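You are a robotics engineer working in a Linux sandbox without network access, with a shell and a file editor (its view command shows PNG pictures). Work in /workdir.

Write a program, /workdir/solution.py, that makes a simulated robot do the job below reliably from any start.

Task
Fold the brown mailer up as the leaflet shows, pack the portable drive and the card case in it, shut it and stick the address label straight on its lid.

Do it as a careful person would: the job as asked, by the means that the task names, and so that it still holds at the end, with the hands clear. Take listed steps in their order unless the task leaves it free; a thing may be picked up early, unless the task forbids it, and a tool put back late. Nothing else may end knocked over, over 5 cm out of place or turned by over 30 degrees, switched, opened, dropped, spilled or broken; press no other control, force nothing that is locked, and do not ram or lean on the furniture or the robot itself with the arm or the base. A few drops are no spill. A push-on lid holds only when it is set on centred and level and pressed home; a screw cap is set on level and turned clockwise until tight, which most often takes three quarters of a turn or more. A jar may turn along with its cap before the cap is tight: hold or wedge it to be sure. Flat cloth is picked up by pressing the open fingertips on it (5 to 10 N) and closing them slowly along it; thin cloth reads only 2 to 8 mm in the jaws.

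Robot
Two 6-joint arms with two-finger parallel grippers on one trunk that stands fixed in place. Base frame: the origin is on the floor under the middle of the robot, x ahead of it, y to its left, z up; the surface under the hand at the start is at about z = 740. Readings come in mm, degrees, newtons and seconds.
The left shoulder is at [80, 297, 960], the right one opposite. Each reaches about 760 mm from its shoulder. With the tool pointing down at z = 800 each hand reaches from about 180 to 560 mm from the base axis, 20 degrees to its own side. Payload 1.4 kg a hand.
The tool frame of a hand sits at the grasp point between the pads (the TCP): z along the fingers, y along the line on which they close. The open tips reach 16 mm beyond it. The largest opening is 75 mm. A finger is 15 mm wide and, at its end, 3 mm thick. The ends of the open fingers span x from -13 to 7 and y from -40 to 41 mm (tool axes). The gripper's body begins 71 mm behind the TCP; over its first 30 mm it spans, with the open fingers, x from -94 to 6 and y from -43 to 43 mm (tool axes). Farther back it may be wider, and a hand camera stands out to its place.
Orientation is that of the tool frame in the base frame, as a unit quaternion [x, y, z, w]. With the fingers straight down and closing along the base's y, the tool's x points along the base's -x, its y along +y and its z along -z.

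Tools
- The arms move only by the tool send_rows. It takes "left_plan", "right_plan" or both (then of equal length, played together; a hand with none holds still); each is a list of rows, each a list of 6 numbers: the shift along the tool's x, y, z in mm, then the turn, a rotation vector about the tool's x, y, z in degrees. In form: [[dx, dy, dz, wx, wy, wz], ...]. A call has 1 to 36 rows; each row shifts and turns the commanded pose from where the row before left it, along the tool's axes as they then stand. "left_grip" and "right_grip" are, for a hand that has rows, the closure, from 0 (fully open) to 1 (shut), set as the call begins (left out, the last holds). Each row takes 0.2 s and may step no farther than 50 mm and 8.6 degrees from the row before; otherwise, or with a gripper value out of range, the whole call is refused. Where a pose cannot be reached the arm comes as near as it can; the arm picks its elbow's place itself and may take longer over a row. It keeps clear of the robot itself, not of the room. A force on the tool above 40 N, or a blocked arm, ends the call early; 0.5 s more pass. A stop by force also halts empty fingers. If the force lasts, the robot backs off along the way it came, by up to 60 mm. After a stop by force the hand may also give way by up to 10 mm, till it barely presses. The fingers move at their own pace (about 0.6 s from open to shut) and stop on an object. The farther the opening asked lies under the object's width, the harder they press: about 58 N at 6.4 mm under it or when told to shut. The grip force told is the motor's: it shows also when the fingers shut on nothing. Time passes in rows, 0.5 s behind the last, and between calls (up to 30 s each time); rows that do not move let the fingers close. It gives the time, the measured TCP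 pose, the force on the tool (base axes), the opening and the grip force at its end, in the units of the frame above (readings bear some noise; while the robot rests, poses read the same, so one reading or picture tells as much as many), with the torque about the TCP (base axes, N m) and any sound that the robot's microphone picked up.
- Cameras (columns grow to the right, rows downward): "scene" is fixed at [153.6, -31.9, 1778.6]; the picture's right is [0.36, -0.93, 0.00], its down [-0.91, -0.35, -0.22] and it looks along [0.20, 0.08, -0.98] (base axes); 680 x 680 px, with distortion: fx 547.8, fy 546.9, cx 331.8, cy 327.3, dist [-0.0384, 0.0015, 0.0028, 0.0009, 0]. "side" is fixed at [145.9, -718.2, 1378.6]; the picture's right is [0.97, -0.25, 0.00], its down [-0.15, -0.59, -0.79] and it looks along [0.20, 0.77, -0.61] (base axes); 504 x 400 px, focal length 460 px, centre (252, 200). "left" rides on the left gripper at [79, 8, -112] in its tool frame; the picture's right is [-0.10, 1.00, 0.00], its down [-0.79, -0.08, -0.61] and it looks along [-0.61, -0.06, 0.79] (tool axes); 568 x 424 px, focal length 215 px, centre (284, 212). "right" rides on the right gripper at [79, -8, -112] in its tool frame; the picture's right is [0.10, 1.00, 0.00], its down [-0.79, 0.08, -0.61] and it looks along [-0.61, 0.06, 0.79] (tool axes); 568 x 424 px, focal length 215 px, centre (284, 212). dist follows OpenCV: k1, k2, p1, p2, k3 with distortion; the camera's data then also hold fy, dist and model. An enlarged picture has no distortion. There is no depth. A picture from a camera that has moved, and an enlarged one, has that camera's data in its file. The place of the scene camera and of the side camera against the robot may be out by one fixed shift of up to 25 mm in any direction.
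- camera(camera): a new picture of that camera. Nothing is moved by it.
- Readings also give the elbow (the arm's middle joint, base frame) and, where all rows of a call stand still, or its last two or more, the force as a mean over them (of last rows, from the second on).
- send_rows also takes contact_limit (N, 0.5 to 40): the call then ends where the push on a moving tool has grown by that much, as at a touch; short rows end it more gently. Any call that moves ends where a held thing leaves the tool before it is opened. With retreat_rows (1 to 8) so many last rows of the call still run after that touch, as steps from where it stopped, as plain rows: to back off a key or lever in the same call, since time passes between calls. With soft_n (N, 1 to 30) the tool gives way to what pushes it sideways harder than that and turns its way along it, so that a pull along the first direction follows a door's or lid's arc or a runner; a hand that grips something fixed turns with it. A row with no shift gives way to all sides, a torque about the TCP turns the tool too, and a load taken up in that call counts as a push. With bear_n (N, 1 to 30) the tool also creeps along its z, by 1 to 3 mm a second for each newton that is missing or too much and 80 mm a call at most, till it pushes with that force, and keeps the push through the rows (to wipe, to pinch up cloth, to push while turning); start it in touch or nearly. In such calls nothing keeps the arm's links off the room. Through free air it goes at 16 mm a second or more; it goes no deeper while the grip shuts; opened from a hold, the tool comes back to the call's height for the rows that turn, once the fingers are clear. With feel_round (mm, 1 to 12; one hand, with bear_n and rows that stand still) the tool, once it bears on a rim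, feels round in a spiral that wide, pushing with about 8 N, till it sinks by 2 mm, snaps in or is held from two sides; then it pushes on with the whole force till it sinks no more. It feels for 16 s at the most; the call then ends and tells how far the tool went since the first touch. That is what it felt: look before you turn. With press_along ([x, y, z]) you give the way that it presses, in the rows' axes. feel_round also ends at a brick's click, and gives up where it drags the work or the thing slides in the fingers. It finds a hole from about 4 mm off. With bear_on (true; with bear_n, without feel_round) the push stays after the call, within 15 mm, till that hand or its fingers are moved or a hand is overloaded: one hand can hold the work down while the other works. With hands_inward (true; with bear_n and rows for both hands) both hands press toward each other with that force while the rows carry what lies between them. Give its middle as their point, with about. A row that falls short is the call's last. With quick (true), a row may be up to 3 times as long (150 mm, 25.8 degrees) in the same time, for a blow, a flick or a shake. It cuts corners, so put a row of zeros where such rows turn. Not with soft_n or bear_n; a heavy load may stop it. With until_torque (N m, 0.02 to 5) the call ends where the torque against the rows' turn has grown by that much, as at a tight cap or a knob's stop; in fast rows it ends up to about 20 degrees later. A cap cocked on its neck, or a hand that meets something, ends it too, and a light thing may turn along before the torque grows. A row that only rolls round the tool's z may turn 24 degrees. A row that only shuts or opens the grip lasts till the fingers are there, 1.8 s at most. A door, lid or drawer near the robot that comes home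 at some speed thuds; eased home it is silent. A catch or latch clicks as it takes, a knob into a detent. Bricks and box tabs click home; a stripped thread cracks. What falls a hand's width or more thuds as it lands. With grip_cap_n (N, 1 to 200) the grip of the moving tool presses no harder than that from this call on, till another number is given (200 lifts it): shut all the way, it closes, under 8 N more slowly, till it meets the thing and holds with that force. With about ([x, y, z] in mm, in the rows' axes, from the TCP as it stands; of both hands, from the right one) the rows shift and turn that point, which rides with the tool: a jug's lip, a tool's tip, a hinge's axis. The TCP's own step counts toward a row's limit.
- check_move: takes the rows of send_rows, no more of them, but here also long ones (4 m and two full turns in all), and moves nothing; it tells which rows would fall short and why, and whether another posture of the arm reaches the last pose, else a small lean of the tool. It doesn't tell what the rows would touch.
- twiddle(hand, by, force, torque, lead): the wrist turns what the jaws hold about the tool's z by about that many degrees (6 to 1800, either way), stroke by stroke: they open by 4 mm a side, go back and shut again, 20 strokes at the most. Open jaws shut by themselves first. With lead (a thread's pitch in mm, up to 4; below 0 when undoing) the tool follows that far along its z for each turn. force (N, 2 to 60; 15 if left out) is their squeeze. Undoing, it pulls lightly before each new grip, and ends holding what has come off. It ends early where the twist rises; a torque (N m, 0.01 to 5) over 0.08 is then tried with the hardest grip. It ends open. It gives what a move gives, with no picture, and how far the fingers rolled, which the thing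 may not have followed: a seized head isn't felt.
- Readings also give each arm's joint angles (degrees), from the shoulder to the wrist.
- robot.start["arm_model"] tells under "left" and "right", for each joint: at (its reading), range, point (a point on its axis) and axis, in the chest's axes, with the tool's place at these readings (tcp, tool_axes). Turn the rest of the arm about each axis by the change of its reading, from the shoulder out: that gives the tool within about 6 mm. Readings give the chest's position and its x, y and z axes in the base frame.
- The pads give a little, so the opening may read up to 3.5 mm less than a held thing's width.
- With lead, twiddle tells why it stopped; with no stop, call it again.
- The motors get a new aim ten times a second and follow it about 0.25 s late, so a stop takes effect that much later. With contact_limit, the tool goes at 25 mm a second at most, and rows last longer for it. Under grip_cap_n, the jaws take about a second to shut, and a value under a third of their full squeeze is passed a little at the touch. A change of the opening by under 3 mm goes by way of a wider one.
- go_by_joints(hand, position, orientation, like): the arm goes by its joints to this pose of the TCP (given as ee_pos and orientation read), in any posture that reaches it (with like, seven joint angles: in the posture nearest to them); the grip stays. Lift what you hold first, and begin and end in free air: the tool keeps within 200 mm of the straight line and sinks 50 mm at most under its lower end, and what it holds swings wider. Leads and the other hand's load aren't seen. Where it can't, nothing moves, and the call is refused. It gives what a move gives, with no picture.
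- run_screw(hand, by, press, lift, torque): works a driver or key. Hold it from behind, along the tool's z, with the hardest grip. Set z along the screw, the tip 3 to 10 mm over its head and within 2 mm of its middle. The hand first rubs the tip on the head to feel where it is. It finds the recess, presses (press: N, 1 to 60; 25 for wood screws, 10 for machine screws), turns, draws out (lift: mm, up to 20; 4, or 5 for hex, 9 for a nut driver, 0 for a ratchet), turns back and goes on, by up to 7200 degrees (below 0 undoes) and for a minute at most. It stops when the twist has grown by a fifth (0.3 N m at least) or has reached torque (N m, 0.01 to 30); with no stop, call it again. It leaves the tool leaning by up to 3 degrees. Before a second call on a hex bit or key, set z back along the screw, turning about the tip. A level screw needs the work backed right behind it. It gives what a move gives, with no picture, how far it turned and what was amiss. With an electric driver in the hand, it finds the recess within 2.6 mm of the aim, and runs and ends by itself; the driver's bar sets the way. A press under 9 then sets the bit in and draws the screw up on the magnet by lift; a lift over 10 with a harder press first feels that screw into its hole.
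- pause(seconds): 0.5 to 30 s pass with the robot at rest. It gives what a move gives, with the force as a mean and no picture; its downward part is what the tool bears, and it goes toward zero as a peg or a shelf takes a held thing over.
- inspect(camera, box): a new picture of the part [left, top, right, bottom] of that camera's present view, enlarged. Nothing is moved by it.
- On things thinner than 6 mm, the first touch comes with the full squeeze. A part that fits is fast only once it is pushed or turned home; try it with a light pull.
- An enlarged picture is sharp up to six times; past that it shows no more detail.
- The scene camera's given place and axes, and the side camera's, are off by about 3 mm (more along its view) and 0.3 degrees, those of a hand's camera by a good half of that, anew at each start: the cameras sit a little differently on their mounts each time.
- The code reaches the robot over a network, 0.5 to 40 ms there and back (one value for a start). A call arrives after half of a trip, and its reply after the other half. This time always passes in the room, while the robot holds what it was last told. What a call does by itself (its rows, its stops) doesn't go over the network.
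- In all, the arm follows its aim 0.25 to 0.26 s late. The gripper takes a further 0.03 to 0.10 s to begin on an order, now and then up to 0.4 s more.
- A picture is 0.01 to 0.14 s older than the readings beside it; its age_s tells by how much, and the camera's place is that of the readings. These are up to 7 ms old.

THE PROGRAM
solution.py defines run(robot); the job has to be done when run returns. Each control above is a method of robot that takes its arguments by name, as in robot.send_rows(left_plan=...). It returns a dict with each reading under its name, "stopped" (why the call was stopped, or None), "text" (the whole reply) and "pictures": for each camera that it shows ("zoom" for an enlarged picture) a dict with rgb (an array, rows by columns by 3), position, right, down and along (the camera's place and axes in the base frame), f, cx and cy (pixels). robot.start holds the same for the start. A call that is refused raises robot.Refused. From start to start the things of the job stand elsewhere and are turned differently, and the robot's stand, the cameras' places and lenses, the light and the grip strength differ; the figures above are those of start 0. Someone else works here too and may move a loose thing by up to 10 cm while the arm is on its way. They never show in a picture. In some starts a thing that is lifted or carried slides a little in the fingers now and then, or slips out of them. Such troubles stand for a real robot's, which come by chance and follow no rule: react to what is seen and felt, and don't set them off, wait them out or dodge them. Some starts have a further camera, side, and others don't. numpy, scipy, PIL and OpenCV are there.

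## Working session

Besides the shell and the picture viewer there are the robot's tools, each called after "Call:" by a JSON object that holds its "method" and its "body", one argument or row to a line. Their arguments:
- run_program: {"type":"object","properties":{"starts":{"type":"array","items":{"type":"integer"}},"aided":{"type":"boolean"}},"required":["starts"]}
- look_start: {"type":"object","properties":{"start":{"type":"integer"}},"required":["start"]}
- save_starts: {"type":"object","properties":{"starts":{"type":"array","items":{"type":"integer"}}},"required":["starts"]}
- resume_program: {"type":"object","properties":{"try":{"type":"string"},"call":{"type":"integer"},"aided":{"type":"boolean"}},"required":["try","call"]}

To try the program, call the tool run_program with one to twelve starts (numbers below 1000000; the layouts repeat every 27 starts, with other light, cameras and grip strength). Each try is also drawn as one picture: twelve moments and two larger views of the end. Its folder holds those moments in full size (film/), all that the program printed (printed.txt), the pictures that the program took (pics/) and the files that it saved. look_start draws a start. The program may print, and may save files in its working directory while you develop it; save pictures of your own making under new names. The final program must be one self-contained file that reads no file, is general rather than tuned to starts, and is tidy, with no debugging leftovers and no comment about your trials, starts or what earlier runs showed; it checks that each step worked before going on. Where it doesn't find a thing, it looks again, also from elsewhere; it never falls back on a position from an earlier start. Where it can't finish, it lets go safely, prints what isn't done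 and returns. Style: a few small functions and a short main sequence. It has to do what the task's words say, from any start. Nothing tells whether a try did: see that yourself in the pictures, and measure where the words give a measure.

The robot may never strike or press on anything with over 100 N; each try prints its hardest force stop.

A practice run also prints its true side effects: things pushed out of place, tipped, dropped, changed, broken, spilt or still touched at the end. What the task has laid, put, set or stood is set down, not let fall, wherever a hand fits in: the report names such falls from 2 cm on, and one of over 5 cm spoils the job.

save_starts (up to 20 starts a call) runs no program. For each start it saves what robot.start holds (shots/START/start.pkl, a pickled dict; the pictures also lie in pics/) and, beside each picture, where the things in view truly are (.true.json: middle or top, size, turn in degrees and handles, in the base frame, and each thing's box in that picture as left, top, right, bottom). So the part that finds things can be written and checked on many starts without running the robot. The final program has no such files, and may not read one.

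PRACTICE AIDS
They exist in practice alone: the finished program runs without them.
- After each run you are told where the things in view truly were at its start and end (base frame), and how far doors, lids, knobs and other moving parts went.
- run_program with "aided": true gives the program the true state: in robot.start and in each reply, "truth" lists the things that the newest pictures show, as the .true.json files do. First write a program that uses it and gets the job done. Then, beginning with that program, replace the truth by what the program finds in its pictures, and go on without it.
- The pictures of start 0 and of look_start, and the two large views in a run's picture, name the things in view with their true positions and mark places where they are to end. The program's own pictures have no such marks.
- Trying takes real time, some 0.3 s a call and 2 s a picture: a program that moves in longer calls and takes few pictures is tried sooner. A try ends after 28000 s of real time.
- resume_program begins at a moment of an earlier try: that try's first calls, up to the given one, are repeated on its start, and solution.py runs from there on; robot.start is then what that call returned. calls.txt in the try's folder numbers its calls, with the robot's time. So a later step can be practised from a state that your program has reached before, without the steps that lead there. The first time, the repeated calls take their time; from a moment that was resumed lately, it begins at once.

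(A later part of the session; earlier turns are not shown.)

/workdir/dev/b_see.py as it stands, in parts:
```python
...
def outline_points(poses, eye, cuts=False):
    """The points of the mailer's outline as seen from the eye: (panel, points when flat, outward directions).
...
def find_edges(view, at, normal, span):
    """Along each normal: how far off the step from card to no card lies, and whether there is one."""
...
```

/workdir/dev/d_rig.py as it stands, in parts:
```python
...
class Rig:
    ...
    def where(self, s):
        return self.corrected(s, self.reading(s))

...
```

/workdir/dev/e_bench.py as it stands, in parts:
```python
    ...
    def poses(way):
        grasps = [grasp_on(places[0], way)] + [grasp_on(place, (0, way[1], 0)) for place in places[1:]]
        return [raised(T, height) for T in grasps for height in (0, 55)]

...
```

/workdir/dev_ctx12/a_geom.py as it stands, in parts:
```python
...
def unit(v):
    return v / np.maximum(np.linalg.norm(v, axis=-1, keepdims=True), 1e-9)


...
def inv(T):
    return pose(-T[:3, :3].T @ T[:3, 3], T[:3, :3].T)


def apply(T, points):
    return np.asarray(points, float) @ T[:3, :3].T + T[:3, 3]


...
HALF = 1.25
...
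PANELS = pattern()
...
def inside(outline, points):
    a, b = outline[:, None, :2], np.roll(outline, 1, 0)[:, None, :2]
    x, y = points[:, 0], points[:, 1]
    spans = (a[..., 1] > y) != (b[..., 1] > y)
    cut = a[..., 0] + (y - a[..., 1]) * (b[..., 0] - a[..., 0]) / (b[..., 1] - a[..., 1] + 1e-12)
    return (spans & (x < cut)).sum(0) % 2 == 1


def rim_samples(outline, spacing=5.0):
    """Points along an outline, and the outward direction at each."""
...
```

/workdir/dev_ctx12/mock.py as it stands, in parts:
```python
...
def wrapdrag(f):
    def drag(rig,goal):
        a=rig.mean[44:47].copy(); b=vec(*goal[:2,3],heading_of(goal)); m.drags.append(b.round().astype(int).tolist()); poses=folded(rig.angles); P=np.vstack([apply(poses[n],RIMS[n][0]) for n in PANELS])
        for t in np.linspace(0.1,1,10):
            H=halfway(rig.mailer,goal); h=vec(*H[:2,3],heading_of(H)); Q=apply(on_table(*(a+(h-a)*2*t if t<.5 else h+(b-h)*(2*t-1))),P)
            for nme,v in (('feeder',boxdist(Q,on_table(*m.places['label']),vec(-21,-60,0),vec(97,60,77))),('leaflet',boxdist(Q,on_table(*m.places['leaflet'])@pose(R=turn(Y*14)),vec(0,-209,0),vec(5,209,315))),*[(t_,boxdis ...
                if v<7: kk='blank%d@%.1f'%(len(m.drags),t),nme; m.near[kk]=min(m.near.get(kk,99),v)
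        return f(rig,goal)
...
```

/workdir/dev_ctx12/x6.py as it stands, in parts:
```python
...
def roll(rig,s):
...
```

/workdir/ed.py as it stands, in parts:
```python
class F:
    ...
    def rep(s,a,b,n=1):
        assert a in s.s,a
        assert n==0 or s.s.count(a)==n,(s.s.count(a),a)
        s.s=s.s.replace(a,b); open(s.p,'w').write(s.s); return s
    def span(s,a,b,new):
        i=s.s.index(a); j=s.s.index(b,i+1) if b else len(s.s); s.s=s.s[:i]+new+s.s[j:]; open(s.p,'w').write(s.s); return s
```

```bash
cd /workdir; grep -n "RIMS\|CUTS\|outline_points\|place_parts\|covered(" dev/[a-h]_*.py dev/design.py dev/util.py dev/mock.py dev/z_dev.py dev/dry.py; cat > t.py <<'E'
from ed import F
a=F('a_geom')
a.span('def rim_samples(',None,'''def rim_samples(spacing=5.0):
    """Points along the panels' outlines: each one's panel, place, outward direction, and whether it lies on a cut."""
    samples = []
    for i, (name, (parent, _, _, outline)) in enumerate(PANELS.items()):
        joined = [panel[3] for other, panel in PANELS.items() if name == panel[0] or other == parent]
        ahead = np.roll(outline, -1, 0)
        sense = np.sign(np.cross(outline, ahead)[:, 2].sum())
        for a, b in zip(outline, ahead):
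            n, outward = int(np.linalg.norm(b - a) / spacing), sense * np.cross(unit(b - a), Z)
            points = a + (b - a) * (np.arange(n)[:, None] + 0.5) / max(n, 1)
            creased = np.any([inside(other, points + outward) for other in joined], 0)
            samples += [(i, point, outward, not crease) for point, crease in zip(points, creased)]
    return [np.array(column) for column in zip(*samples)]


RIM = rim_samples()


def on_panels(poses, owners, points):
    """Where points of the flat pattern lie when their panels have these poses."""
    T = np.array([poses[name] for name in PANELS])[owners]
    return np.einsum("nij,nj->ni", T[:, :3, :3], points) + T[:, :3, 3]


def covered(poses, eye, points, before=np.inf):
    """Which rays from the eye through the points meet a panel (with before: that far ahead of the point)."""
    hit = np.zeros(len(points), bool)
    reach = np.linalg.norm(points - eye, axis=1)
    for name, panel in PANELS.items():
        T = inv(poses[name])
        e, p = apply(T, eye), apply(T, points)
        t = (HALF - e[2]) / (p[:, 2] - e[2] + 1e-9)
        near = (t > 0) & (((1 - t) * reach > before) | np.isinf(before))
        hit |= near & inside(panel[3], e + t[:, None] * (p - e))
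    return hit
''')
b=F('b_see')
b.span('def outline_points(','def find_edges(','''def outline_points(poses, eye, cuts=False):
    """The points of the mailer's outline as seen from the eye: their panels, places when flat and outward directions.
    With cuts, the points of the raised cut edges that face the eye instead."""
    owners, points, outward, cut = RIM
    rays = unit(points - np.array([apply(inv(poses[name]), eye) for name in PANELS])[owners])
    across = np.cross(rays, np.cross(Z, outward))
    shown = np.linalg.norm(across, axis=1) > 0.5
    across = unit(across) * np.where(np.sum(across * outward, 1) < 0, -1, 1)[:, None]
    edge = points + HALF * np.sign(across[:, 2:]) * Z * (not cuts)
    if cuts:
        shown &= cut & (np.sum(rays * outward, 1) < -0.55) & (on_panels(poses, owners, edge)[:, 2] > 8)
    for out, before, card in [(0, 1, False)] if cuts else [(1, np.inf, False), (4, np.inf, False), (-4, np.inf, True)]:
        shown[shown] = covered(poses, eye, on_panels(poses, owners[shown], (edge + out * across)[shown]), before) == card
    return owners[shown], edge[shown], across[shown]


def place_parts(parts, poses, offset=0.0):
    owners, edge, across = parts
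    return on_panels(poses, owners, edge + offset * across)


''')
b.rep('        if parts:\n            at, beside','        if len(parts[0]):\n            at, beside')
b.rep('if not parts:','if len(parts[0]) < 3:')
E
python3 t.py; sed -i 's/P=np.vstack(\[apply(poses\[n\],RIMS\[n\]\[0\]) for n in PANELS\])/P=on_panels(poses,*RIM[:2])/' dev/mock.py
export OMP_NUM_THREADS=1 OPENBLAS_NUM_THREADS=1
ONLY=ear python3 dev/evalsee.py new 079 > /tmp/a.txt 2>&1 & ONLY=wing python3 dev/evalsee.py new 079 > /tmp/b.txt 2>&1; wait; cat /tmp/a.txt /tmp/b.txt; python3 build.py;  ./mk.sh | grep -v "blank1@0.1" | grep -B1 -v "^start"
```

```text
dev/a_geom.py:158:RIMS = {name: rim_samples(panel[3]) for name, panel in PANELS.items()}
dev/a_geom.py:159:CUTS = {name: cut_rim(name, *rim) for name, rim in RIMS.items()}
dev/a_geom.py:162:def covered(poses, eye, points, before=np.inf, skip=None):
dev/b_see.py:52:def outline_points(poses, eye, cuts=False):
dev/b_see.py:56:    for name, (points, outward) in RIMS.items():
dev/b_see.py:64:            shown &= CUTS[name] & (np.sum(rays * outward, 1) < -0.55) & (apply(T, edge)[:, 2] > 8)
dev/b_see.py:65:            shown &= ~covered(poses, eye, apply(T, edge), before=1, skip=name)
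dev/b_see.py:67:            card = covered(poses, eye, apply(T, np.vstack([edge + out * across for out in (-4, 1, 4)]))).reshape(3, -1)
dev/b_see.py:74:def place_parts(parts, poses, offset=0.0):
dev/b_see.py:113:        parts = outline_points(poses, inv(places[i])[:3, 3], finder is find_cuts)
dev/b_see.py:115:            at, beside = (view.pixels(apply(places[i], place_parts(parts, poses, out))) for out in (0, 1))
dev/b_see.py:141:            return np.concatenate([(np.sum(views[i].pixels(apply(places[i], place_parts(parts, poses))) * normal, 1) - aim)[good]
dev/b_see.py:176:        parts = outline_points(poses, apply(inv(on_table(*place)), view.T[:3, 3]))
dev/b_see.py:179:        inner, outer = (place_parts(parts, poses, offset)[::3] for offset in (-margin, margin))
dev/mock.py:66:        a=rig.mean[44:47].copy(); b=vec(*goal[:2,3],heading_of(goal)); m.drags.append(b.round().astype(int).tolist()); poses=folded(rig.angles); P=np.vstack([apply(poses[n],RIMS[n][0]) for n in PANELS])
new n 41 share 0.948 min 0.90 58s | front ear 0.2/8.6 top -0.3/11.6 outer 0.3/1.4 inner -0.1/4.8 back ear 0.0/0.3
    10/0626 tR=80(70) iR=99(104); 10/0810 tL=85(74) iL=95(99); 12/0721 tR=81(68) feR=90(103) iR=98(102); 12/0931 iL=19(15) feL=1(108); 12/1043 iL=20(15) feL=1(82); 14/0632 feR=90(86); 14/0843 feL=17(77); 14/0955 iL=19(15) feL=13(79)
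new n 32 share 0.964 min 0.92 47s | wing -0.3/7.5
    10/0989 wR=102(90) wL=99(91); 10/1010 wL=99(92) wR=102(91)
start 7: 1072 ['c 570,253 c32', 'd 560,323 c13'] [[283, -57, 0], [390, -25, 0], [390, 49, 0], [390, -25, 0], [357, -25, 0]]
    put_in/carry: slabl 4; bend_flap/pin_load: slabr 6; crimp_wing/pin_load: slabr 6; 
--
start 22: 1053 ['c 570,226 c32', 'd 560,296 c13', 'd 560,296 c13'] [[322, -84, 0], [408, -25, 0], [396, -25, 0]]
    blank1@0.4: leaflet 6; blank1@0.5: leaflet 6; blank1@0.6: leaflet 6; blank1@0.7: leaflet 6; 
```

```bash
cd /workdir && wc -l dev/[a-h]_*.py solution.py && cat build.py && ls runs | tail -8 && df -h . | tail -1
```

```text
   174 dev/a_geom.py
   213 dev/b_see.py
   167 dev/c_arm.py
   218 dev/d_rig.py
   321 dev/e_bench.py
   293 dev/f_fold.py
   250 dev/g_lid.py
    18 dev/h_main.py
  1761 solution.py
  3415 total
"""build.py [until=N] [trace=0] [from=RUN:START/CK] [exp=name]: development build; build.py final: the program alone"""
import sys,glob,pickle,re
core=''.join(open(f).read() for f in sorted(glob.glob('/workdir/dev/[a-h]_*.py')))
if sys.argv[1:]==['final']: open('/workdir/solution.py','w').write(re.sub(r'; (tr|ck|say|peek)\(.*','',core))
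else:
    o=dict(a.split('=') for a in sys.argv[1:]); res={}
    for item in filter(None,o.get('from','').split(',')):
        r,c=item.split('/'); r,st=(r.split(':')+[''])[:2]
        d=glob.glob('/workdir/runs/%03d_start%s'%(int(r),st or '*'))[0]; res[st]=f'{d}/ck_{c}.pkl'; k=pickle.load(open(res[st],'rb')); print('resume',d.split('/')[-1],'call',k['n'],'job',k['job'])
    open('/workdir/solution.py','w').write(core+f'\nRESUMES={res!r}\nUNTIL={o.get("until",99)}\nMAXFAIL={o.get("fails",3)}\nTRACE={o.get("trace",1)}\n'+open('/workdir/dev/z_dev.py').read()+(open(f'/workdir/dev/{o["exp"]}.py').read() if 'exp' in o else ''))
078_start7
078_start9
079_start0
079_start10
079_start12
079_start14
079_start7
079_start9
/dev/vda        252G  3.9G   78G   5% /
```

```bash
cd /workdir && cat dev/a_geom.py dev/b_see.py
```

```text
"""Folds a roll-end mailer, packs it, shuts it and labels it. Units: mm, degrees, newtons."""
import re
from itertools import accumulate, product

import cv2
import numpy as np
from scipy.linalg import block_diag
from scipy.spatial.transform import Rotation

# ---------------------------------------------------------------- frames

X, Y, Z = np.eye(3)
TABLE = 740.0
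SIDE = {"left": 1, "right": -1}
HAND = {1: "left", -1: "right"}
DOWN = np.diag([-1.0, 1.0, -1.0])


def vec(*values):
    return np.array(values, float)


def unit(v):
    return v / np.maximum(np.linalg.norm(v, axis=-1, keepdims=True), 1e-9)


def sind(a):
    return np.sin(np.radians(a))


def cosd(a):
    return np.cos(np.radians(a))


def wrap(a, period=360.0):
    return (a + period / 2) % period - period / 2


def turn(vector):
    """Rotation matrix of a rotation vector."""
    return cv2.Rodrigues(np.radians(np.asarray(vector, float)))[0]


def turn_of(R):
    return np.degrees(Rotation.from_matrix(R[:3, :3]).as_rotvec())


def pose(p=(0, 0, 0), R=np.eye(3)):
    T = np.eye(4)
    T[:3, :3], T[:3, 3] = R, p
    return T


def inv(T):
    return pose(-T[:3, :3].T @ T[:3, 3], T[:3, :3].T)


def apply(T, points):
    return np.asarray(points, float) @ T[:3, :3].T + T[:3, 3]


def about(point, vector):
    R = turn(vector)
    return pose(point - R @ point, R)


def on_table(x, y, heading):
    return pose((x, y, TABLE), turn(Z * heading))


def heading_of(T):
    return np.degrees(np.arctan2(T[1, 0], T[0, 0]))


# ---------------------------------------------------------------- the mailer's pattern
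# Mailer frame: origin under the middle of the floor, x toward the lid, y to the left, z up.

HALF = 1.25
DEPTH, WIDTH, HEIGHT = 61.5, 98.3, 63.0
EAR, WING, LID = 95.0, 87.2, 120.0


def mirrored(half):
    return half + [(x, -y) for x, y in half[::-1]]


def pattern():
    """Each panel's parent, a point on its crease, the crease's axis and its outline when flat."""
    panels = {
        "floor": (None, (0, 0), X, mirrored([(-DEPTH, WIDTH), (DEPTH, WIDTH)])),
        "front": ("floor", (-DEPTH, 0), Y,
                  mirrored([(-113, 0.1), (-116, 7.5), (-123.7, 10.5), (-123.7, EAR), (-DEPTH, EAR)])),
        "back": ("floor", (DEPTH, 0), -Y, mirrored([(DEPTH, EAR), (124.6, EAR)])),
        "lid": ("back", (124.6, 0), -Y, mirrored([(124.6, WING), (244.6, WING)])),
        "flap": ("lid", (244.6, 0), -Y,
                 mirrored([(244.6, 83), (279, 83), (287.5, 81.3), (294.6, 76.6), (299.3, 69.4), (301, 61)])),
    }
    ear = [(64.5, EAR), (64.5, 147.5), (68.3, 151.5), (106, 151.5), (119.5, 126), (121.7, EAR)]
    wing = [(127.5, WING), (128.6, 95), (133, 104.5), (140, 114), (150, 123), (162, 131.5), (178, 141.2),
            (218.6, 141.2), (238, WING)]

    def strip(*half):
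        return list(half) + [(-x, y) for x, y in half[::-1]]

    sided = {
        "front ear": ("front", EAR, [(-x, y) for x, y in ear]),
        "back ear": ("back", EAR, ear),
        "wing": ("lid", WING, wing),
        "outer": ("floor", WIDTH, strip((61, WIDTH), (62.7, 104), (62.7, 161.3))),
        "top": ("outer", 161.3, strip((58.5, 161.3), (58.3, 168))),
        "inner": ("top", 168, strip((58.3, 168), (55.3, 228.3), (44, 228.3), (42, 231.5), (22, 231.5), (20, 228.3))),
    }
    for s in (1, -1):
        for name, (parent, crease, outline) in sided.items():
            panels[name, s] = (parent if parent in panels else (parent, s), (0, s * crease), s * X,
                               [(x, s * y) for x, y in outline])
    return {name: (parent, vec(*crease, HALF), axis, np.array([(x, y, HALF) for x, y in outline]))
            for name, (parent, crease, axis, outline) in panels.items()}


PANELS = pattern()


def folded(angles):
    """Pose of each panel in the mailer frame for these crease angles."""
    poses = {None: np.eye(4)}
    for name, (parent, crease, axis, _) in PANELS.items():
        poses[name] = poses[parent] @ about(crease, axis * angles.get(name, 0.0))
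    return poses


def inside(outline, points):
    a, b = outline[:, None, :2], np.roll(outline, 1, 0)[:, None, :2]
    x, y = points[:, 0], points[:, 1]
    spans = (a[..., 1] > y) != (b[..., 1] > y)
    cut = a[..., 0] + (y - a[..., 1]) * (b[..., 0] - a[..., 0]) / (b[..., 1] - a[..., 1] + 1e-12)
    return (spans & (x < cut)).sum(0) % 2 == 1


def rim_samples(spacing=5.0):
    """Points along the panels' outlines: each one's panel, place, outward direction, and whether it lies on a cut."""
    samples = []
    for i, (name, (parent, _, _, outline)) in enumerate(PANELS.items()):
        joined = [panel[3] for other, panel in PANELS.items() if name == panel[0] or other == parent]
        ahead = np.roll(outline, -1, 0)
        sense = np.sign(np.cross(outline, ahead)[:, 2].sum())
        for a, b in zip(outline, ahead):
            n, outward = int(np.linalg.norm(b - a) / spacing), sense * np.cross(unit(b - a), Z)
            points = a + (b - a) * (np.arange(n)[:, None] + 0.5) / max(n, 1)
            creased = np.any([inside(other, points + outward) for other in joined], 0)
            samples += [(i, point, outward, not crease) for point, crease in zip(points, creased)]
    return [np.array(column) for column in zip(*samples)]


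RIM = rim_samples()


def on_panels(poses, owners, points):
    """Where points of the flat pattern lie when their panels have these poses."""
    T = np.array([poses[name] for name in PANELS])[owners]
    return np.einsum("nij,nj->ni", T[:, :3, :3], points) + T[:, :3, 3]


def covered(poses, eye, points, before=np.inf):
    """Which rays from the eye through the points meet a panel (with before: that far ahead of the point)."""
    hit = np.zeros(len(points), bool)
    reach = np.linalg.norm(points - eye, axis=1)
    for name, panel in PANELS.items():
        T = inv(poses[name])
        e, p = apply(T, eye), apply(T, points)
        t = (HALF - e[2]) / (p[:, 2] - e[2] + 1e-9)
        near = (t > 0) & (((1 - t) * reach > before) | np.isinf(before))
        hit |= near & inside(panel[3], e + t[:, None] * (p - e))
    return hit
# ---------------------------------------------------------------- pictures

# A tint: the weights of the logarithms of red, green and blue, and a faint and a clear contrast in that sum.
CARD, PAPER = ((1, 0, -1), 0.1, 0.4), ((1.5, 0, -0.5), 0.0, 0.4)
THINGS = {"drive": ((92, 54, 2, 17), ((-1, 0, 1), 0.25, 0.75)),
          "card case": ((72, 46, 2, 16), ((0.5, 0.5, -1), 0.4, 0.9)),
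          "label": ((90, 70, 75, 75), ((0, 0.5, 0.5), 0.3, 1.1))}
LEAFLET = 208.5
SLOTS, PACKING_LEANS = {"drive": (4, -28), "card case": (4, 35)}, (-28, -36)


class View:
    """A picture with its camera; self.T places the camera in the base frame."""

    def __init__(self, picture):
        self.rgb = picture["rgb"]
        axes = np.stack([picture["right"], picture["down"], picture["along"]], 1)
        self.T = pose(picture["position"], Rotation.from_matrix(axes).as_matrix())
        self.f = vec(picture["f"], picture.get("fy", picture["f"]))
        self.centre = vec(picture["cx"], picture["cy"]) - 0.5
        self.dist = picture.get("dist", np.zeros(5))
        self.log = np.log(cv2.GaussianBlur(self.rgb.astype(np.float32), (0, 0), 0.7) + 6)
        self.warmth, self.light = self.log[..., 0] - self.log[..., 2], self.log[..., :2].mean(-1)
        self.clear = np.ones(self.rgb.shape[:2], np.float32)

    def pixels(self, seen):
        """Pixels of points given in the camera's own frame."""
        x, y = (seen[..., i] / np.maximum(seen[..., 2], 1.0) for i in (0, 1))
        k1, k2, p1, p2, k3 = self.dist
        r = np.minimum(x * x + y * y, 2.0)
        gain = 1 + k1 * r + k2 * r ** 2 + k3 * r ** 3
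        bent = [x * gain + 2 * p1 * x * y + p2 * (r + 2 * x * x), y * gain + p1 * (r + 2 * y * y) + 2 * p2 * x * y]
        return np.stack(bent, -1) * self.f + self.centre

    def project(self, points):
        return self.pixels(apply(inv(self.T), points))

    def hide(self, parts, margin):
        """Marks the pixels that these convex parts cover as not to be trusted."""
        for part in parts:
            seen = apply(inv(self.T), part)
            if (seen[:, 2] > 20).sum() > 2:
                hull = cv2.convexHull(np.clip(self.pixels(seen[seen[:, 2] > 20]), -5e3, 5e3).astype(np.int32))
                cv2.fillConvexPoly(self.clear, hull, 0)
                cv2.polylines(self.clear, [hull], True, 0, 2 * margin)

    def sample(self, image, pixels):
        grid = np.clip(pixels, -1e4, 1e4).astype(np.float32)
        return cv2.remap(image, grid[..., 0], grid[..., 1], cv2.INTER_LINEAR, borderValue=0)


def outline_points(poses, eye, cuts=False):
    """The points of the mailer's outline as seen from the eye: their panels, places when flat and outward directions.
    With cuts, the points of the raised cut edges that face the eye instead."""
    owners, points, outward, cut = RIM
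    rays = unit(points - np.array([apply(inv(poses[name]), eye) for name in PANELS])[owners])
    across = np.cross(rays, np.cross(Z, outward))
    shown = np.linalg.norm(across, axis=1) > 0.5
    across = unit(across) * np.where(np.sum(across * outward, 1) < 0, -1, 1)[:, None]
    edge = points + HALF * np.sign(across[:, 2:]) * Z * (not cuts)
    if cuts:
        shown &= cut & (np.sum(rays * outward, 1) < -0.55) & (on_panels(poses, owners, edge)[:, 2] > 8)
    for out, before, card in [(0, 1, False)] if cuts else [(1, np.inf, False), (4, np.inf, False), (-4, np.inf, True)]:
        shown[shown] = covered(poses, eye, on_panels(poses, owners[shown], (edge + out * across)[shown]), before) == card
    return owners[shown], edge[shown], across[shown]


def place_parts(parts, poses, offset=0.0):
    owners, edge, across = parts
    return on_panels(poses, owners, edge + offset * across)


def find_edges(view, at, normal, span):
    """Along each normal: how far off the step from card to no card lies, and whether there is one."""
    steps = np.arange(-span - 2, span + 2.01, 0.5)
    line = at[:, None] + steps[:, None] * normal[:, None]
    profile = view.sample(view.warmth, line)
    drop = profile[:, :-8] - profile[:, 8:]
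    drop[(drop > 1.3)] = 0
    best = np.argmax(drop * (1 - 0.3 * np.abs(steps[4:-4]) / span), 1)
    rows = np.arange(len(at))[:, None]
    window = profile[rows, best[:, None] + np.arange(9)]
    slope = np.maximum(window[:, :-1] - window[:, 1:], 0) ** 2 + 1e-12
    shift = steps[best] + 0.25 + 0.5 * (slope @ np.arange(8)) / slope.sum(1)
    visible = view.sample(view.clear, line).min(1) > 0.99
    return shift, visible & (drop[rows[:, 0], best] > 0.2), visible


def find_cuts(view, at, normal, span):
    """Along each normal: how far off a cut edge lies, as a dark line or the zigzag of its flutes, and whether there is one."""
    steps = np.arange(-span - 3, span + 3.01, 0.5)
    line = at[:, None] + steps[:, None] * normal[:, None]
    along = normal[:, None, ::-1] * (1, -1)
    light = np.array([view.sample(view.light, line + side * along) for side in np.arange(-3.5, 4)])
    dark, rough = (profile[:, 6:-6] - np.maximum(profile[:, :-12], profile[:, 12:])
                   for profile in (-light.mean(0), np.abs(np.diff(light, 2, axis=0)).mean(0)))
    ridge = np.maximum(dark, 0) + 6 * rough
    best = np.argmax(ridge * (1 - 0.3 * np.abs(steps[6:-6]) / span), 1)
    visible = view.sample(view.clear, line).min(1) > 0.99
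    return steps[6:-6][best], visible & (ridge[np.arange(len(at)), best] > 0.12), visible


def match_outline(views, places, poses, span):
    """Seeks the mailer's edges within this many pixels of where they should be; places are its poses in the cameras.
    Returns the matches and how many points were sought."""
    matches, sought = [], 0
    for (i, view), finder in product(enumerate(views), (find_edges, find_cuts)):
        parts = outline_points(poses, inv(places[i])[:3, 3], finder is find_cuts)
        if len(parts[0]):
            at, beside = (view.pixels(apply(places[i], place_parts(parts, poses, out))) for out in (0, 1))
            normal = unit(beside - at)
            shift, good, visible = finder(view, at, normal, span)
            matches.append((i, parts, good, normal, np.sum(at * normal, 1) + shift))
            sought += visible.sum()
    return matches, max(sought, 20)


def evidence_of(found, sought):
    return found - 1.5 * (sought - found)


def rough_evidence(views, places, poses):
    matches, sought = match_outline(views, places, poses, 3)
    return evidence_of(sum(match[2].sum() for match in matches), sought)


def fit_outline(views, model, prior, spans, start):
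    """Fits model(x) -> (the mailer's pose in each camera, its panels' poses) to the outline; x has mean 0 and this prior.
    Returns the evidence for the fit, the share of the outline that was found, x and its covariance."""
    x, firmness = np.array(start, float), np.linalg.inv(prior)
    for span in spans:
        matches, sought = match_outline(views, *model(x), span)

        def misses(y):
            places, poses = model(y)
            return np.concatenate([(np.sum(views[i].pixels(apply(places[i], place_parts(parts, poses))) * normal, 1) - aim)[good]
                                   for i, parts, good, normal, aim in matches] + [[]])

        miss = misses(x)
        J = np.stack([(misses(x + 0.1 * d) - miss) / 0.1 for d in np.eye(len(x))], 1)
        step = np.zeros(len(x))
        for scale in (span / 2, span / 3, span / 4, span / 4):
            weight = 0.5 / (1 + ((miss + J @ step) / scale) ** 2) ** 2
            information = J.T @ (weight[:, None] * J) + firmness
            step = -np.linalg.solve(information, J.T @ (weight * miss) + firmness @ x)
        x = x + step
    found = np.sum(np.abs(miss + J @ step) < 1.2)
    return evidence_of(found, sought), found / sought, x, np.linalg.inv(information)


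def search(view, tint, inner, outer, centre, spans, steps):
    """Tries a shape at all places (x, y, heading) of a grid. Returns the share of its outline that shows
    its colour at the inner points and not at the outer ones, and the place where that share is greatest."""
    weights, faint, clear = tint
    image = view.log @ np.float32(weights)
    xs, ys, headings = (c + np.arange(-(span // step), span // step + 1) * step
                        for c, span, step in zip(centre, spans, steps))
    places, found = corners(xs, ys, [TABLE]), []
    for heading in headings:
        a, b = (view.project(places[:, None] + points @ turn(Z * heading).T) for points in (inner, outer))
        trust = view.sample(view.clear, a) * view.sample(view.clear, b)
        contrast = np.clip((view.sample(image, a) - view.sample(image, b) - faint) / (clear - faint), -0.3, 1.3)
        share = np.sum(trust * np.tanh(1.5 * contrast), 1) / np.maximum(trust.sum(1), 0.6 * len(inner))
        found.append((share.max(), (*places[share.argmax(), :2], heading)))
    return max(found)


def find_mailer(view, place, angles, spans):
    poses = folded(angles)
    for margin, steps in ((11, (12, 12, 4)), (5, (4, 4, 1.5))):
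        parts = outline_points(poses, apply(inv(on_table(*place)), view.T[:3, 3]))
        if len(parts[0]) < 3:
            return 0.0, place
        inner, outer = (place_parts(parts, poses, offset)[::3] for offset in (-margin, margin))
        share, place = search(view, CARD, inner, outer, place, spans, steps)
        spans = np.multiply(steps, 1.5)
    return share, vec(*place)


def find_blank(view, angles):
    return find_mailer(view, (350, 0, 0), angles, (180, 250, 48))


def block_outline(size, eye, margin):
    """Points just inside and just outside the outline of a block (length, width, bottom, top) seen from the eye."""
    inner, outer = [], []
    for axis, sign, along in product((0, 1), (1, -1), np.linspace(-0.36, 0.36, 7)):
        out, edge = np.eye(3)[axis] * sign, np.eye(3)[1 - axis] * along * size[1 - axis]
        edge = edge + out * size[axis] / 2 + Z * (size[2] if eye @ out > size[axis] / 2 else size[3])
        inner.append(edge - min(margin, 4) * out)
        outer.append(edge + margin * out)
    return np.array(inner), np.array(outer)


def find_block(view, thing, place, spans, lift=0.0):
    size, tint = THINGS[thing]
    size = np.add(size, (0, 0, lift, lift))
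    for margin, steps in ((9, (6, 6, 12)), (4, (2, 2, 3)), (2.5, (0.7, 0.7, 1))):
        eye = apply(inv(on_table(*place)), view.T[:3, 3])
        flat = size if margin < 9 else (*size[:2], np.mean(size[2:]), np.mean(size[2:]))
        blur = 2 * np.linalg.norm(eye) / view.f[0]
        share, place = search(view, tint, *block_outline(flat, eye, max(margin, blur)), place, spans, steps)
        spans = np.multiply(steps, 2)
    return share, vec(*place)


def find_leaflet(view):
    """The middle of the foot of the leaflet, which leans at the back of the bench."""
    up = vec(sind(14), 0, cosd(14))
    edge = [(y * Y, up) for y in np.linspace(-200, 200, 24)]
    edge += [(LEAFLET * s * Y + h * up, -s * Y) for s in HAND for h in np.linspace(10, 200, 12)]
    edge, inward = np.array(edge).transpose(1, 0, 2)
    return search(view, PAPER, edge + 5 * inward, edge - 5 * inward, (700, -100, 0), (170, 190, 0), (3, 3, 1))
```

```bash
cd /workdir && cat dev/c_arm.py dev/d_rig.py
```

```text
# ---------------------------------------------------------------- the arms

class Stuck(Exception):
    """A step could not be brought to its end."""


class Beaten(Exception):
    """A step has failed again and again."""


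def need(condition, reason, failure=Stuck):
    if not condition:
        raise failure(reason)


WRIST = vec(44.1, 0, 166.3)
TIP = vec(0, 0, 16)
BAR = vec(6, 0, -57)
AXES = (2, 1, 1, 1, 0, 2)
STIFFNESS = vec(250, 450, 300, 18, 14, 7) * 1000 * np.radians(1) ** 2
LIMITS = np.array([(-140, 140), (-88, 118), (16, 175), (-88, 88), (-88, 88), (-118, 118)], float)


def hand(x, y, z, heading=0.0, lean_x=0.0, lean_y=0.0):
    """A tool pose by its fingertips' place, the heading of the fingers' broad side and the hand's lean."""
    R = turn((-lean_y, lean_x, 0)) @ turn(Z * heading) @ DOWN
    return pose(vec(x, y, z) - R @ TIP, R)


def hand_values(T):
    up = -T[:3, 2]
    lean = unit(up[:2]) * np.degrees(np.arccos(np.clip(up[2], -1, 1)))
    return vec(*apply(T, TIP), heading_of(turn((lean[1], -lean[0], 0)) @ T[:3, :3] @ DOWN), *lean)


def joints_for(s, T):
    """Joint angles (azimuth, shoulder, elbow, pitch, yaw, roll) that put hand s at the poses T."""
    wrist = T[:, :3, 3] - T[:, :3, :3] @ WRIST - vec(60, 300 * s, 960)
    azimuth = np.degrees(np.arctan2(wrist[:, 1], wrist[:, 0]))
    M = Rotation.from_euler("z", -azimuth[:, None], degrees=True).as_matrix() @ T[:, :3, :3]
    pitch = np.degrees(np.arctan2(M[:, 0, 2], M[:, 2, 2])) % 360
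    yaw = -np.degrees(np.arcsin(np.clip(M[:, 1, 2], -1, 1)))
    roll = np.degrees(np.arctan2(M[:, 1, 0], M[:, 1, 1]))
    out, up = np.hypot(wrist[:, 0], wrist[:, 1]) - 20 - 74 * sind(pitch), wrist[:, 2] - 74 * cosd(pitch)
    reach = np.hypot(out, up)
    bend = np.degrees(np.arccos(np.clip((reach ** 2 - 264 ** 2 - 252.25 ** 2) / (2 * 264 * 252.25), -1, 1)))
    shoulder = np.degrees(np.arctan2(out, up) - np.arctan2(252.25 * sind(bend), 264 + 252.25 * cosd(bend)))
    elbow = bend + 13.76 - np.maximum(reach - 516.25, 0)
    return np.stack([azimuth, shoulder, elbow, pitch - shoulder - bend - 13.76, yaw, roll], 1)


def joint_room(s, T):
    """How far the joints stay from their ends at each of the poses T."""
    q = joints_for(s, np.array(T))
    return np.minimum(q - LIMITS[:, 0], LIMITS[:, 1] - q).min(1)


def frames_of(s, q):
    steps = [pose((60, 300 * s, 960), turn(Z * q[0])), pose(20 * X, turn(Y * q[1])),
             pose(264 * Z, turn(Y * (q[2] - 13.76))), pose(252.25 * Z, turn(Y * (q[3] + 13.76))),
             pose(74 * Z, turn(X * q[4])), pose(R=turn(Z * q[5]))]
    return list(accumulate(steps, np.matmul))


def joint_frames(s, T):
    return frames_of(s, joints_for(s, T[None])[0])


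def feasible(s, T):
    """T, or where a joint is at its end, the pose that turns about the fingertips as that joint demands."""
    tip = apply(T, TIP)
    for _ in range(40):
        q = joints_for(s, T[None])[0]
        if joint_room(s, [T])[0] >= 0:
            return T
        if q[2] < LIMITS[2, 0]:
            T = about(tip, 0.5 * unit(np.cross(T[:3, 2], tip - vec(60, 300 * s, 960)))) @ T
        else:
            T = frames_of(s, np.clip(q, LIMITS[:, 0] + 0.3, LIMITS[:, 1] - 0.3))[-1] @ pose(WRIST)
            T = pose(tip - apply(T, TIP)) @ T
    raise Stuck(f"a pose lies beyond the {HAND[s]} arm's reach")


def twist(axis, point, centre):
    return np.r_[np.radians(np.cross(axis, centre - point)), axis]


# What an arm's readings may miss: joint offsets, sag, shift and tilt of its mount, shift of its camera.
FAULT_MEAN = {s: np.zeros(19) for s in (1, -1)}
FAULT_SIGMA = np.r_[1, 1, 1, 2, 1.2, 1.5, 0.3, 0.3, 1, 0.5, 0.5, 7, 3, 3, 0.6, 0.8, 1.5, 1.5, 1.5]


def fault_effects(s, T, camera=False):
    """How each fault shifts and turns the tool (or its camera) about the TCP."""
    frames, tcp = joint_frames(s, T), T[:3, 3]
    weight = apply(T, (-54, 0, -126))
    joints = [twist(F[:3, axis], F[:3, 3], tcp) for F, axis in zip(frames, AXES)]
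    sag = [j * (np.cross(F[:3, 3] - weight, Z) @ j[3:]) / 100 for F, j in zip(frames[1:], joints[1:])]
    tilt = [twist(axis, frames[0][:3, 3], tcp) for axis in (X, Y)]
    return np.vstack([joints, sag, np.eye(3, 6), tilt, np.c_[T[:3, :3].T * camera, np.zeros((3, 3))]]).T


def nudged(T, change, centre):
    return pose(change[:3]) @ about(centre, change[3:]) @ T


def give(s, T, force, point):
    """How far the command must lie beyond pose T (shift and turn) to push with this force at this point."""
    joints = np.array([twist(F[:3, axis], F[:3, 3], point) for F, axis in zip(joint_frames(s, T), AXES)])
    return (joints[:, :3] @ force / STIFFNESS) @ joints


def corners(x, y, z):
    return np.array(list(product(x, y, z)), float)


def hand_parts(s, opening):
    """Corner points, in the tool frame, of convex parts that together hold the hand; the last two are its camera."""
    sections = [(16, -6, 2.5), (-14, -32, 7), (-35, -50, 15), (-52, -95, 23), (-72, -95, 38)]
    parts = []
    for side in (1, -1):
        rings = [corners((6, x), (side * opening / 2, side * (opening / 2 + t)), [z]) for z, x, t in sections]
        parts += [np.vstack(rings[:3]), np.vstack(rings[2:])]
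    return parts + [corners((-95, 6), (-50, 50), (-71, -101)), corners((-80, -8), (-36, 36), (-101, -200)),
                    corners((-10, 80), (-5 + 5 * s, 5 + 5 * s), (-125, -142)),
                    corners((72, 103), (8 * s - 14, 8 * s + 14), (-112, -144))]


# The upper arm, the forearm, the wrist and its motor, each in the frame of its joint.
LINKS = [(1, corners((-45, 45), (-45, 45), (-45, 309))), (2, corners((-38, 38), (-38, 38), (-38, 285))),
         (3, corners((-32, 32), (-38, 38), (-32, 106))), (3, corners((-102, -25), (-31, 31), (25, 106)))]


def arm_parts(s, T, opening):
    frames = joint_frames(s, T)
    return [apply(T, part) for part in hand_parts(s, opening)] + [apply(frames[i], part) for i, part in LINKS]


CHEST = corners((-100, 150), (-400, 400), (860, 897))


def room(s, poses):
    """The least of the joints' room (degrees) and a third of the arm's distance from the chest, at each pose."""
    gaps = []
    for T in poses:
        parts = np.array(arm_parts(s, T, 0)[4:])[[0, 1, 2, 3, 5, 6, 7]]
        skin = (parts[:, None] + parts[:, :, None]) / 2
        gaps.append(np.maximum(skin - CHEST.max(0), CHEST.min(0) - skin).max(-1).min())
    return np.minimum(joint_room(s, poses), np.array(gaps) / 3)


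def roomiest(s, options, poses_of, wanted=6.0):
    """The first option whose poses all leave the arm the room wanted, else the one that leaves it most."""
    rooms = []
    for option in options:
        rooms.append(room(s, poses_of(option)).min())
        if rooms[-1] >= wanted:
            break
    return options[np.argmax(rooms)]


def within_reach(s, T, axis=Y, wanted=6.0):
    """T, turned about this axis through the fingertips by as little as the arm needs."""
    poses = [about(apply(T, TIP), axis * lean) @ T for lean in sorted(range(-30, 31, 2), key=abs)]
    return roomiest(s, poses, lambda option: [option], wanted)


# ---------------------------------------------------------------- the robot, and what it believes

FAULTS = {1: slice(0, 19), -1: slice(19, 38), "scene": slice(38, 44), "mailer": slice(44, 47)}
FAR = 50.0


class Rig:
    """Moves the hands to true poses; keeps one Gaussian belief about the arms' faults, the scene camera's
    and the mailer's place, and refines it with every picture."""

    def __init__(self, robot):
        self.robot, self.reply = robot, robot.start
        self.scene = View(robot.start["pictures"]["scene"])
        self.aim = {s: self.reading(s) for s in HAND}
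        self.mean = np.r_[FAULT_MEAN[1], FAULT_MEAN[-1], np.zeros(9)]
        self.cov = np.diag(np.r_[FAULT_SIGMA, FAULT_SIGMA, 12, 12, 12, 0.3, 0.3, 0.3, 30, 30, 10] ** 2)
        self.angles = {name: 0.0 for name in PANELS if name != "floor"}
        self.clicks, self.rests, self.places = 0, {}, {}

    @property
    def mailer(self):
        return on_table(*self.mean[FAULTS["mailer"]])

    def reading(self, s):
        quaternion = self.reply[HAND[s] + "_orientation"]
        return pose(self.reply[HAND[s] + "_ee_pos"], Rotation.from_quat(quaternion).as_matrix())

    def opening(self, s):
        return self.reply[HAND[s] + "_grip_width"]

    def load(self, s):
        return self.reply[HAND[s] + "_wrist_force"][2]

    def felt(self, s):
        """The force on a hand in the mailer's axes, mirrored for the right one."""
        return self.reply[HAND[s] + "_wrist_force"] @ self.mailer[:3, :3] * (1, s, 1)

    def short(self, s, T):
        """How far a hand's fingertips are from where T has them."""
        return apply(T, TIP) - apply(self.where(s), TIP)

    def corrected(self, s, T, sign=1):
        return nudged(T, sign * fault_effects(s, T) @ self.mean[FAULTS[s]], T[:3, 3])

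    def where(self, s):
        return self.corrected(s, self.reading(s))

    def aimed(self, s):
        return self.corrected(s, self.aim[s])

    def at(self, s, x, y, z, heading=0.0, lean_x=0.0, lean_y=0.0):
        """A pose in the mailer's frame, given as for the left hand and mirrored for the right."""
        return within_reach(s, self.mailer @ hand(x, s * y, z, s * heading, lean_x, s * lean_y), self.mailer[:3, 1])

    def row_poses(self, paths, step):
        """Poses, row by row, through each hand's waypoints; the hands pass their waypoints together."""
        last = {s: hand_values(self.aim[s]) for s in paths}
        poses = {s: [] for s in paths}
        for i in range(max(map(len, paths.values()))):
            goal = {s: hand_values(path[min(i, len(path) - 1)]) for s, path in paths.items()}
            change = np.array([goal[s] - last[s] for s in paths])
            turning = np.hypot(change[:, 3], np.linalg.norm(change[:, 4:], axis=1)).max()
            n = int(max(np.linalg.norm(change[:, :3], axis=1).max() / step, turning / 6.5)) + 1
            for s in paths:
                poses[s] += [feasible(s, hand(*values)) for values in np.linspace(last[s], goal[s], n + 1)[1:]]
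            last = goal
        return poses

    def play(self, poses, **orders):
        """Sends one call's rows. Returns why they were stopped, if they were."""
        for s, path in poses.items():
            rows = [inv(a) @ b for a, b in zip([self.aim[s]] + path, path)]
            orders[HAND[s] + "_plan"] = [np.r_[row[:3, 3], turn_of(row)].round(4).tolist() for row in rows]
        pressed = {s: self.reading(s) for s in HAND if self.load(s) > 10}
        try:
            self.reply = self.robot.send_rows(**orders)
        except self.robot.Refused as refusal:
            raise Stuck(str(refusal))
        self.aim.update({s: path[-1] for s, path in poses.items()})
        self.clicks += self.reply["text"].count("click")
        if self.reply["stopped"] or "out of reach" in self.reply["text"]:
            self.aim = {s: pressed.get(s, self.reading(s)) for s in HAND}
            return self.reply["stopped"] or "a hand fell short of its aim"

    def move(self, paths, step=40, grip=None, wait=0, carrying=False, **orders):
        """Takes each hand along its path in rows of this many mm, after setting its grip."""
        poses = self.row_poses({s: [self.corrected(s, T, -1) for T in path] for s, path in paths.items()}, step)
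        for s in paths:
            poses[s] += [poses[s][-1]] * wait
            if grip is not None:
                orders[HAND[s] + "_grip"] = float(grip)
        idle, slips = {s: [self.aim[s]] for s in HAND if s not in paths}, 0
        while any(poses.values()):
            stop = self.play({s: path[:36] for s, path in poses.items()}, **orders)
            if not stop:
                poses = {s: path[36:] for s, path in poses.items()}
            elif "left the tool" in stop and not carrying and slips < 3:
                row, slips = int(re.search(r"row (\d+)|$", stop)[1] or 1), slips + 1
                poses = self.row_poses({**idle, **{s: path[min(row, len(path)) - 1:] for s, path in poses.items()}}, 12)
            else:
                raise Stuck(stop)

    def reach(self, s, T, **options):
        """Moves to T in free air, and makes up for what the joints' friction leaves."""
        self.move({s: [T]}, **options)
        for _ in range(2):
            if np.linalg.norm(self.short(s, T)) > 2:
                self.move({s: [pose(0.8 * self.short(s, T)) @ self.aimed(s)]}, step=3, carrying=options.get("carrying", False))

    def grip(self, s, closure, force=200):
        aims = dict(self.aim)
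        if self.play({s: [self.aim[s]] * 5}, grip_cap_n=force, **{HAND[s] + "_grip": float(closure)}):
            self.play(self.row_poses({s: [T] for s, T in aims.items()}, 12))

    def touch(self, s, T, start=7.0, lowest=-9.0, stride=2.0, **options):
        """Lowers the hand from above T till it bears on something. Returns T at the height of that touch."""
        for height in np.arange(start, lowest, -stride):
            self.move({s: [pose(height * Z) @ T]}, step=15, **options)
            if self.load(s) > 4.5:
                break
        return pose((self.where(s)[2, 3] - T[2, 3]) * Z) @ T

    def pushing(self, s, T, force, part=TIP):
        """The aim at which this part of the hand, held at T, presses with this force (mailer's axes, mirrored)."""
        point = apply(T, part)
        return nudged(T, give(s, T, self.mailer[:3, :3] @ (vec(1, s, 1) * force), point), point)

    def bearing(self, s, force, counter=(0, 0)):
        """The aim at which a hand that rests on the mailer presses it down, and counters the other one's push."""
        T, part = self.rests[s]
        return self.pushing(s, T, (*counter, -force), part)

    def settle(self, *hands):
        """The record of a command drifts in contact and is lost at a stop; in free air the command is about where the hand is."""
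        for s in hands:
            off = inv(self.aim[s]) @ self.reading(s)
            self.aim[s] = self.aim[s] @ pose(0.7 * off[:3, 3], turn(0.7 * turn_of(off)))

    def view(self, camera, centre=None, radius=None):
        """A new picture of a hand's camera or of the scene camera, which may be enlarged round a point."""
        name = HAND.get(camera, camera)
        if radius and camera == "scene":
            half = radius * self.scene.f[0] / np.linalg.norm(centre - self.scene.T[:3, 3])
            middle = np.clip(self.scene.project(centre), half, np.array(self.scene.rgb.shape[1::-1]) - half)
            box = np.r_[middle - half, middle + half].round().astype(int).tolist()
            view = View(self.robot.inspect(camera=name, box=box)["pictures"]["zoom"])
        else:
            view = View(self.robot.camera(camera=name)["pictures"][name])
        view.camera, view.read = camera, view.T
        view.pivot = (self.reading(camera) if camera in HAND else view.T)[:3, 3]
        view.effects = np.zeros((6, len(self.mean)))
        view.effects[:, FAULTS[camera]] = fault_effects(camera, self.reading(camera), True) if camera in HAND else np.eye(6)
        view.T = nudged(view.read, view.effects @ self.mean, view.pivot)
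        for s in HAND:
            parts = arm_parts(s, self.where(s), self.opening(s))
            view.hide(parts[:6] if s == camera else parts, 5)
        view.hide([CHEST], 5)
        return view

    def first_guess(self, views, angles):
        """Searches each view for the mailer. Returns the shifts of the cameras and of the mailer that explain it."""
        believed = self.mean[FAULTS["mailer"]]
        found = [find_mailer(view, believed, angles, (132, 132, 36)) for view in views]
        best = max(zip(found, views), key=lambda f: f[0][0] + 0.2 * (f[1].camera == "scene"))[0][1]
        shifts = []
        for view, (share, place) in zip(views, found):
            D = on_table(*best) @ inv(on_table(*place)) if share > 0.3 else np.eye(4)
            shifts += [apply(D, view.pivot) - view.pivot, turn_of(D)]
        return np.concatenate(shifts + [best - believed])

    def fit(self, views, guesses, moved, crease):
        """The best fit among the guesses, and among all angles of this crease if one is named:
        its evidence, the share of the outline found, and the new belief."""
        cov = self.cov.copy()
        cov[FAULTS["mailer"], FAULTS["mailer"]] += np.diag([moved, moved, moved / 3]) ** 2
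        H = np.vstack([view.effects for view in views] + [np.eye(len(cov))[FAULTS["mailer"]]])
        play = [vec(0.8, 0.8, 0.8, 0.35, 0.35, 0.25) * (1 if view.camera in HAND else 0.05) for view in views]
        spread = H @ cov @ H.T + np.diag(np.r_[np.concatenate(play), 0, 0, 0] ** 2)
        poses = folded({**self.angles, **guesses[0]})
        bent = [12 if any(name in guess for guess in guesses) else 3 if poses[name][2, 2] < 0.97 else 1 for name in self.angles]
        prior, gain = block_diag(spread, np.diag(bent) ** 2), cov @ H.T @ np.linalg.inv(spread)
        expected, n = H @ self.mean, len(H)

        def placed(x):
            z = expected + x[:n]
            return [inv(nudged(v.read, z[6 * i:6 * i + 6], v.pivot)) @ on_table(*z[-3:]) for i, v in enumerate(views)]

        def refined(angles, start, spans):
            def bent_by(x):
                return {name: angles[name] + change for name, change in zip(self.angles, x[n:])}

            fit = fit_outline(views, lambda x: (placed(x), folded(bent_by(x))), prior, spans, np.r_[start, [0] * len(bent)])
            return *fit, bent_by(fit[2])

        start = self.first_guess(views, {**self.angles, **guesses[0]}) if moved >= FAR else np.zeros(n)
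        fits = [refined({**self.angles, **guess}, start, (20, 12, 7, 4, 2.5, 2)) for guess in guesses]
        if crease:
            *_, x, _, angles = max(fits, key=lambda fit: fit[0])
            trials = [{**angles, crease: angle} for angle in range(-25, 116, 5)]
            fits.append(refined(max(trials, key=lambda trial: rough_evidence(views, placed(x), folded(trial))), x[:n], (5, 3, 2)))
        evidence, share, x, left, angles = max(fits, key=lambda fit: fit[0])
        return evidence, share, self.mean + gain @ x[:n], cov - gain @ (spread - left[:n, :n]) @ gain.T, angles

    def look(self, cameras, *guesses, moved=3.0, crease=None):
        """Fits the mailer to new pictures. It may have moved by so much, and the creases that the guesses name
        may be far off their last angles. Tells whether it was found."""
        centre = apply(self.mailer, (np.interp(self.angles["back"], (0, 90), (90, 20)), 0, 40))
        views = [self.view(camera, centre, 320) for camera in cameras]
        evidence, share, *belief = self.fit(views, guesses or [{}], moved, crease)
        if share < 0.8 and moved < FAR:
            far = self.fit(views, guesses or [{}], FAR, crease)
            share, *belief = far[1:] if far[0] > evidence + 40 else (share, *belief)
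        if share > 0.5:
            self.mean, self.cov, self.angles = belief
        self.views, self.share = views, share
        return share > 0.5
```

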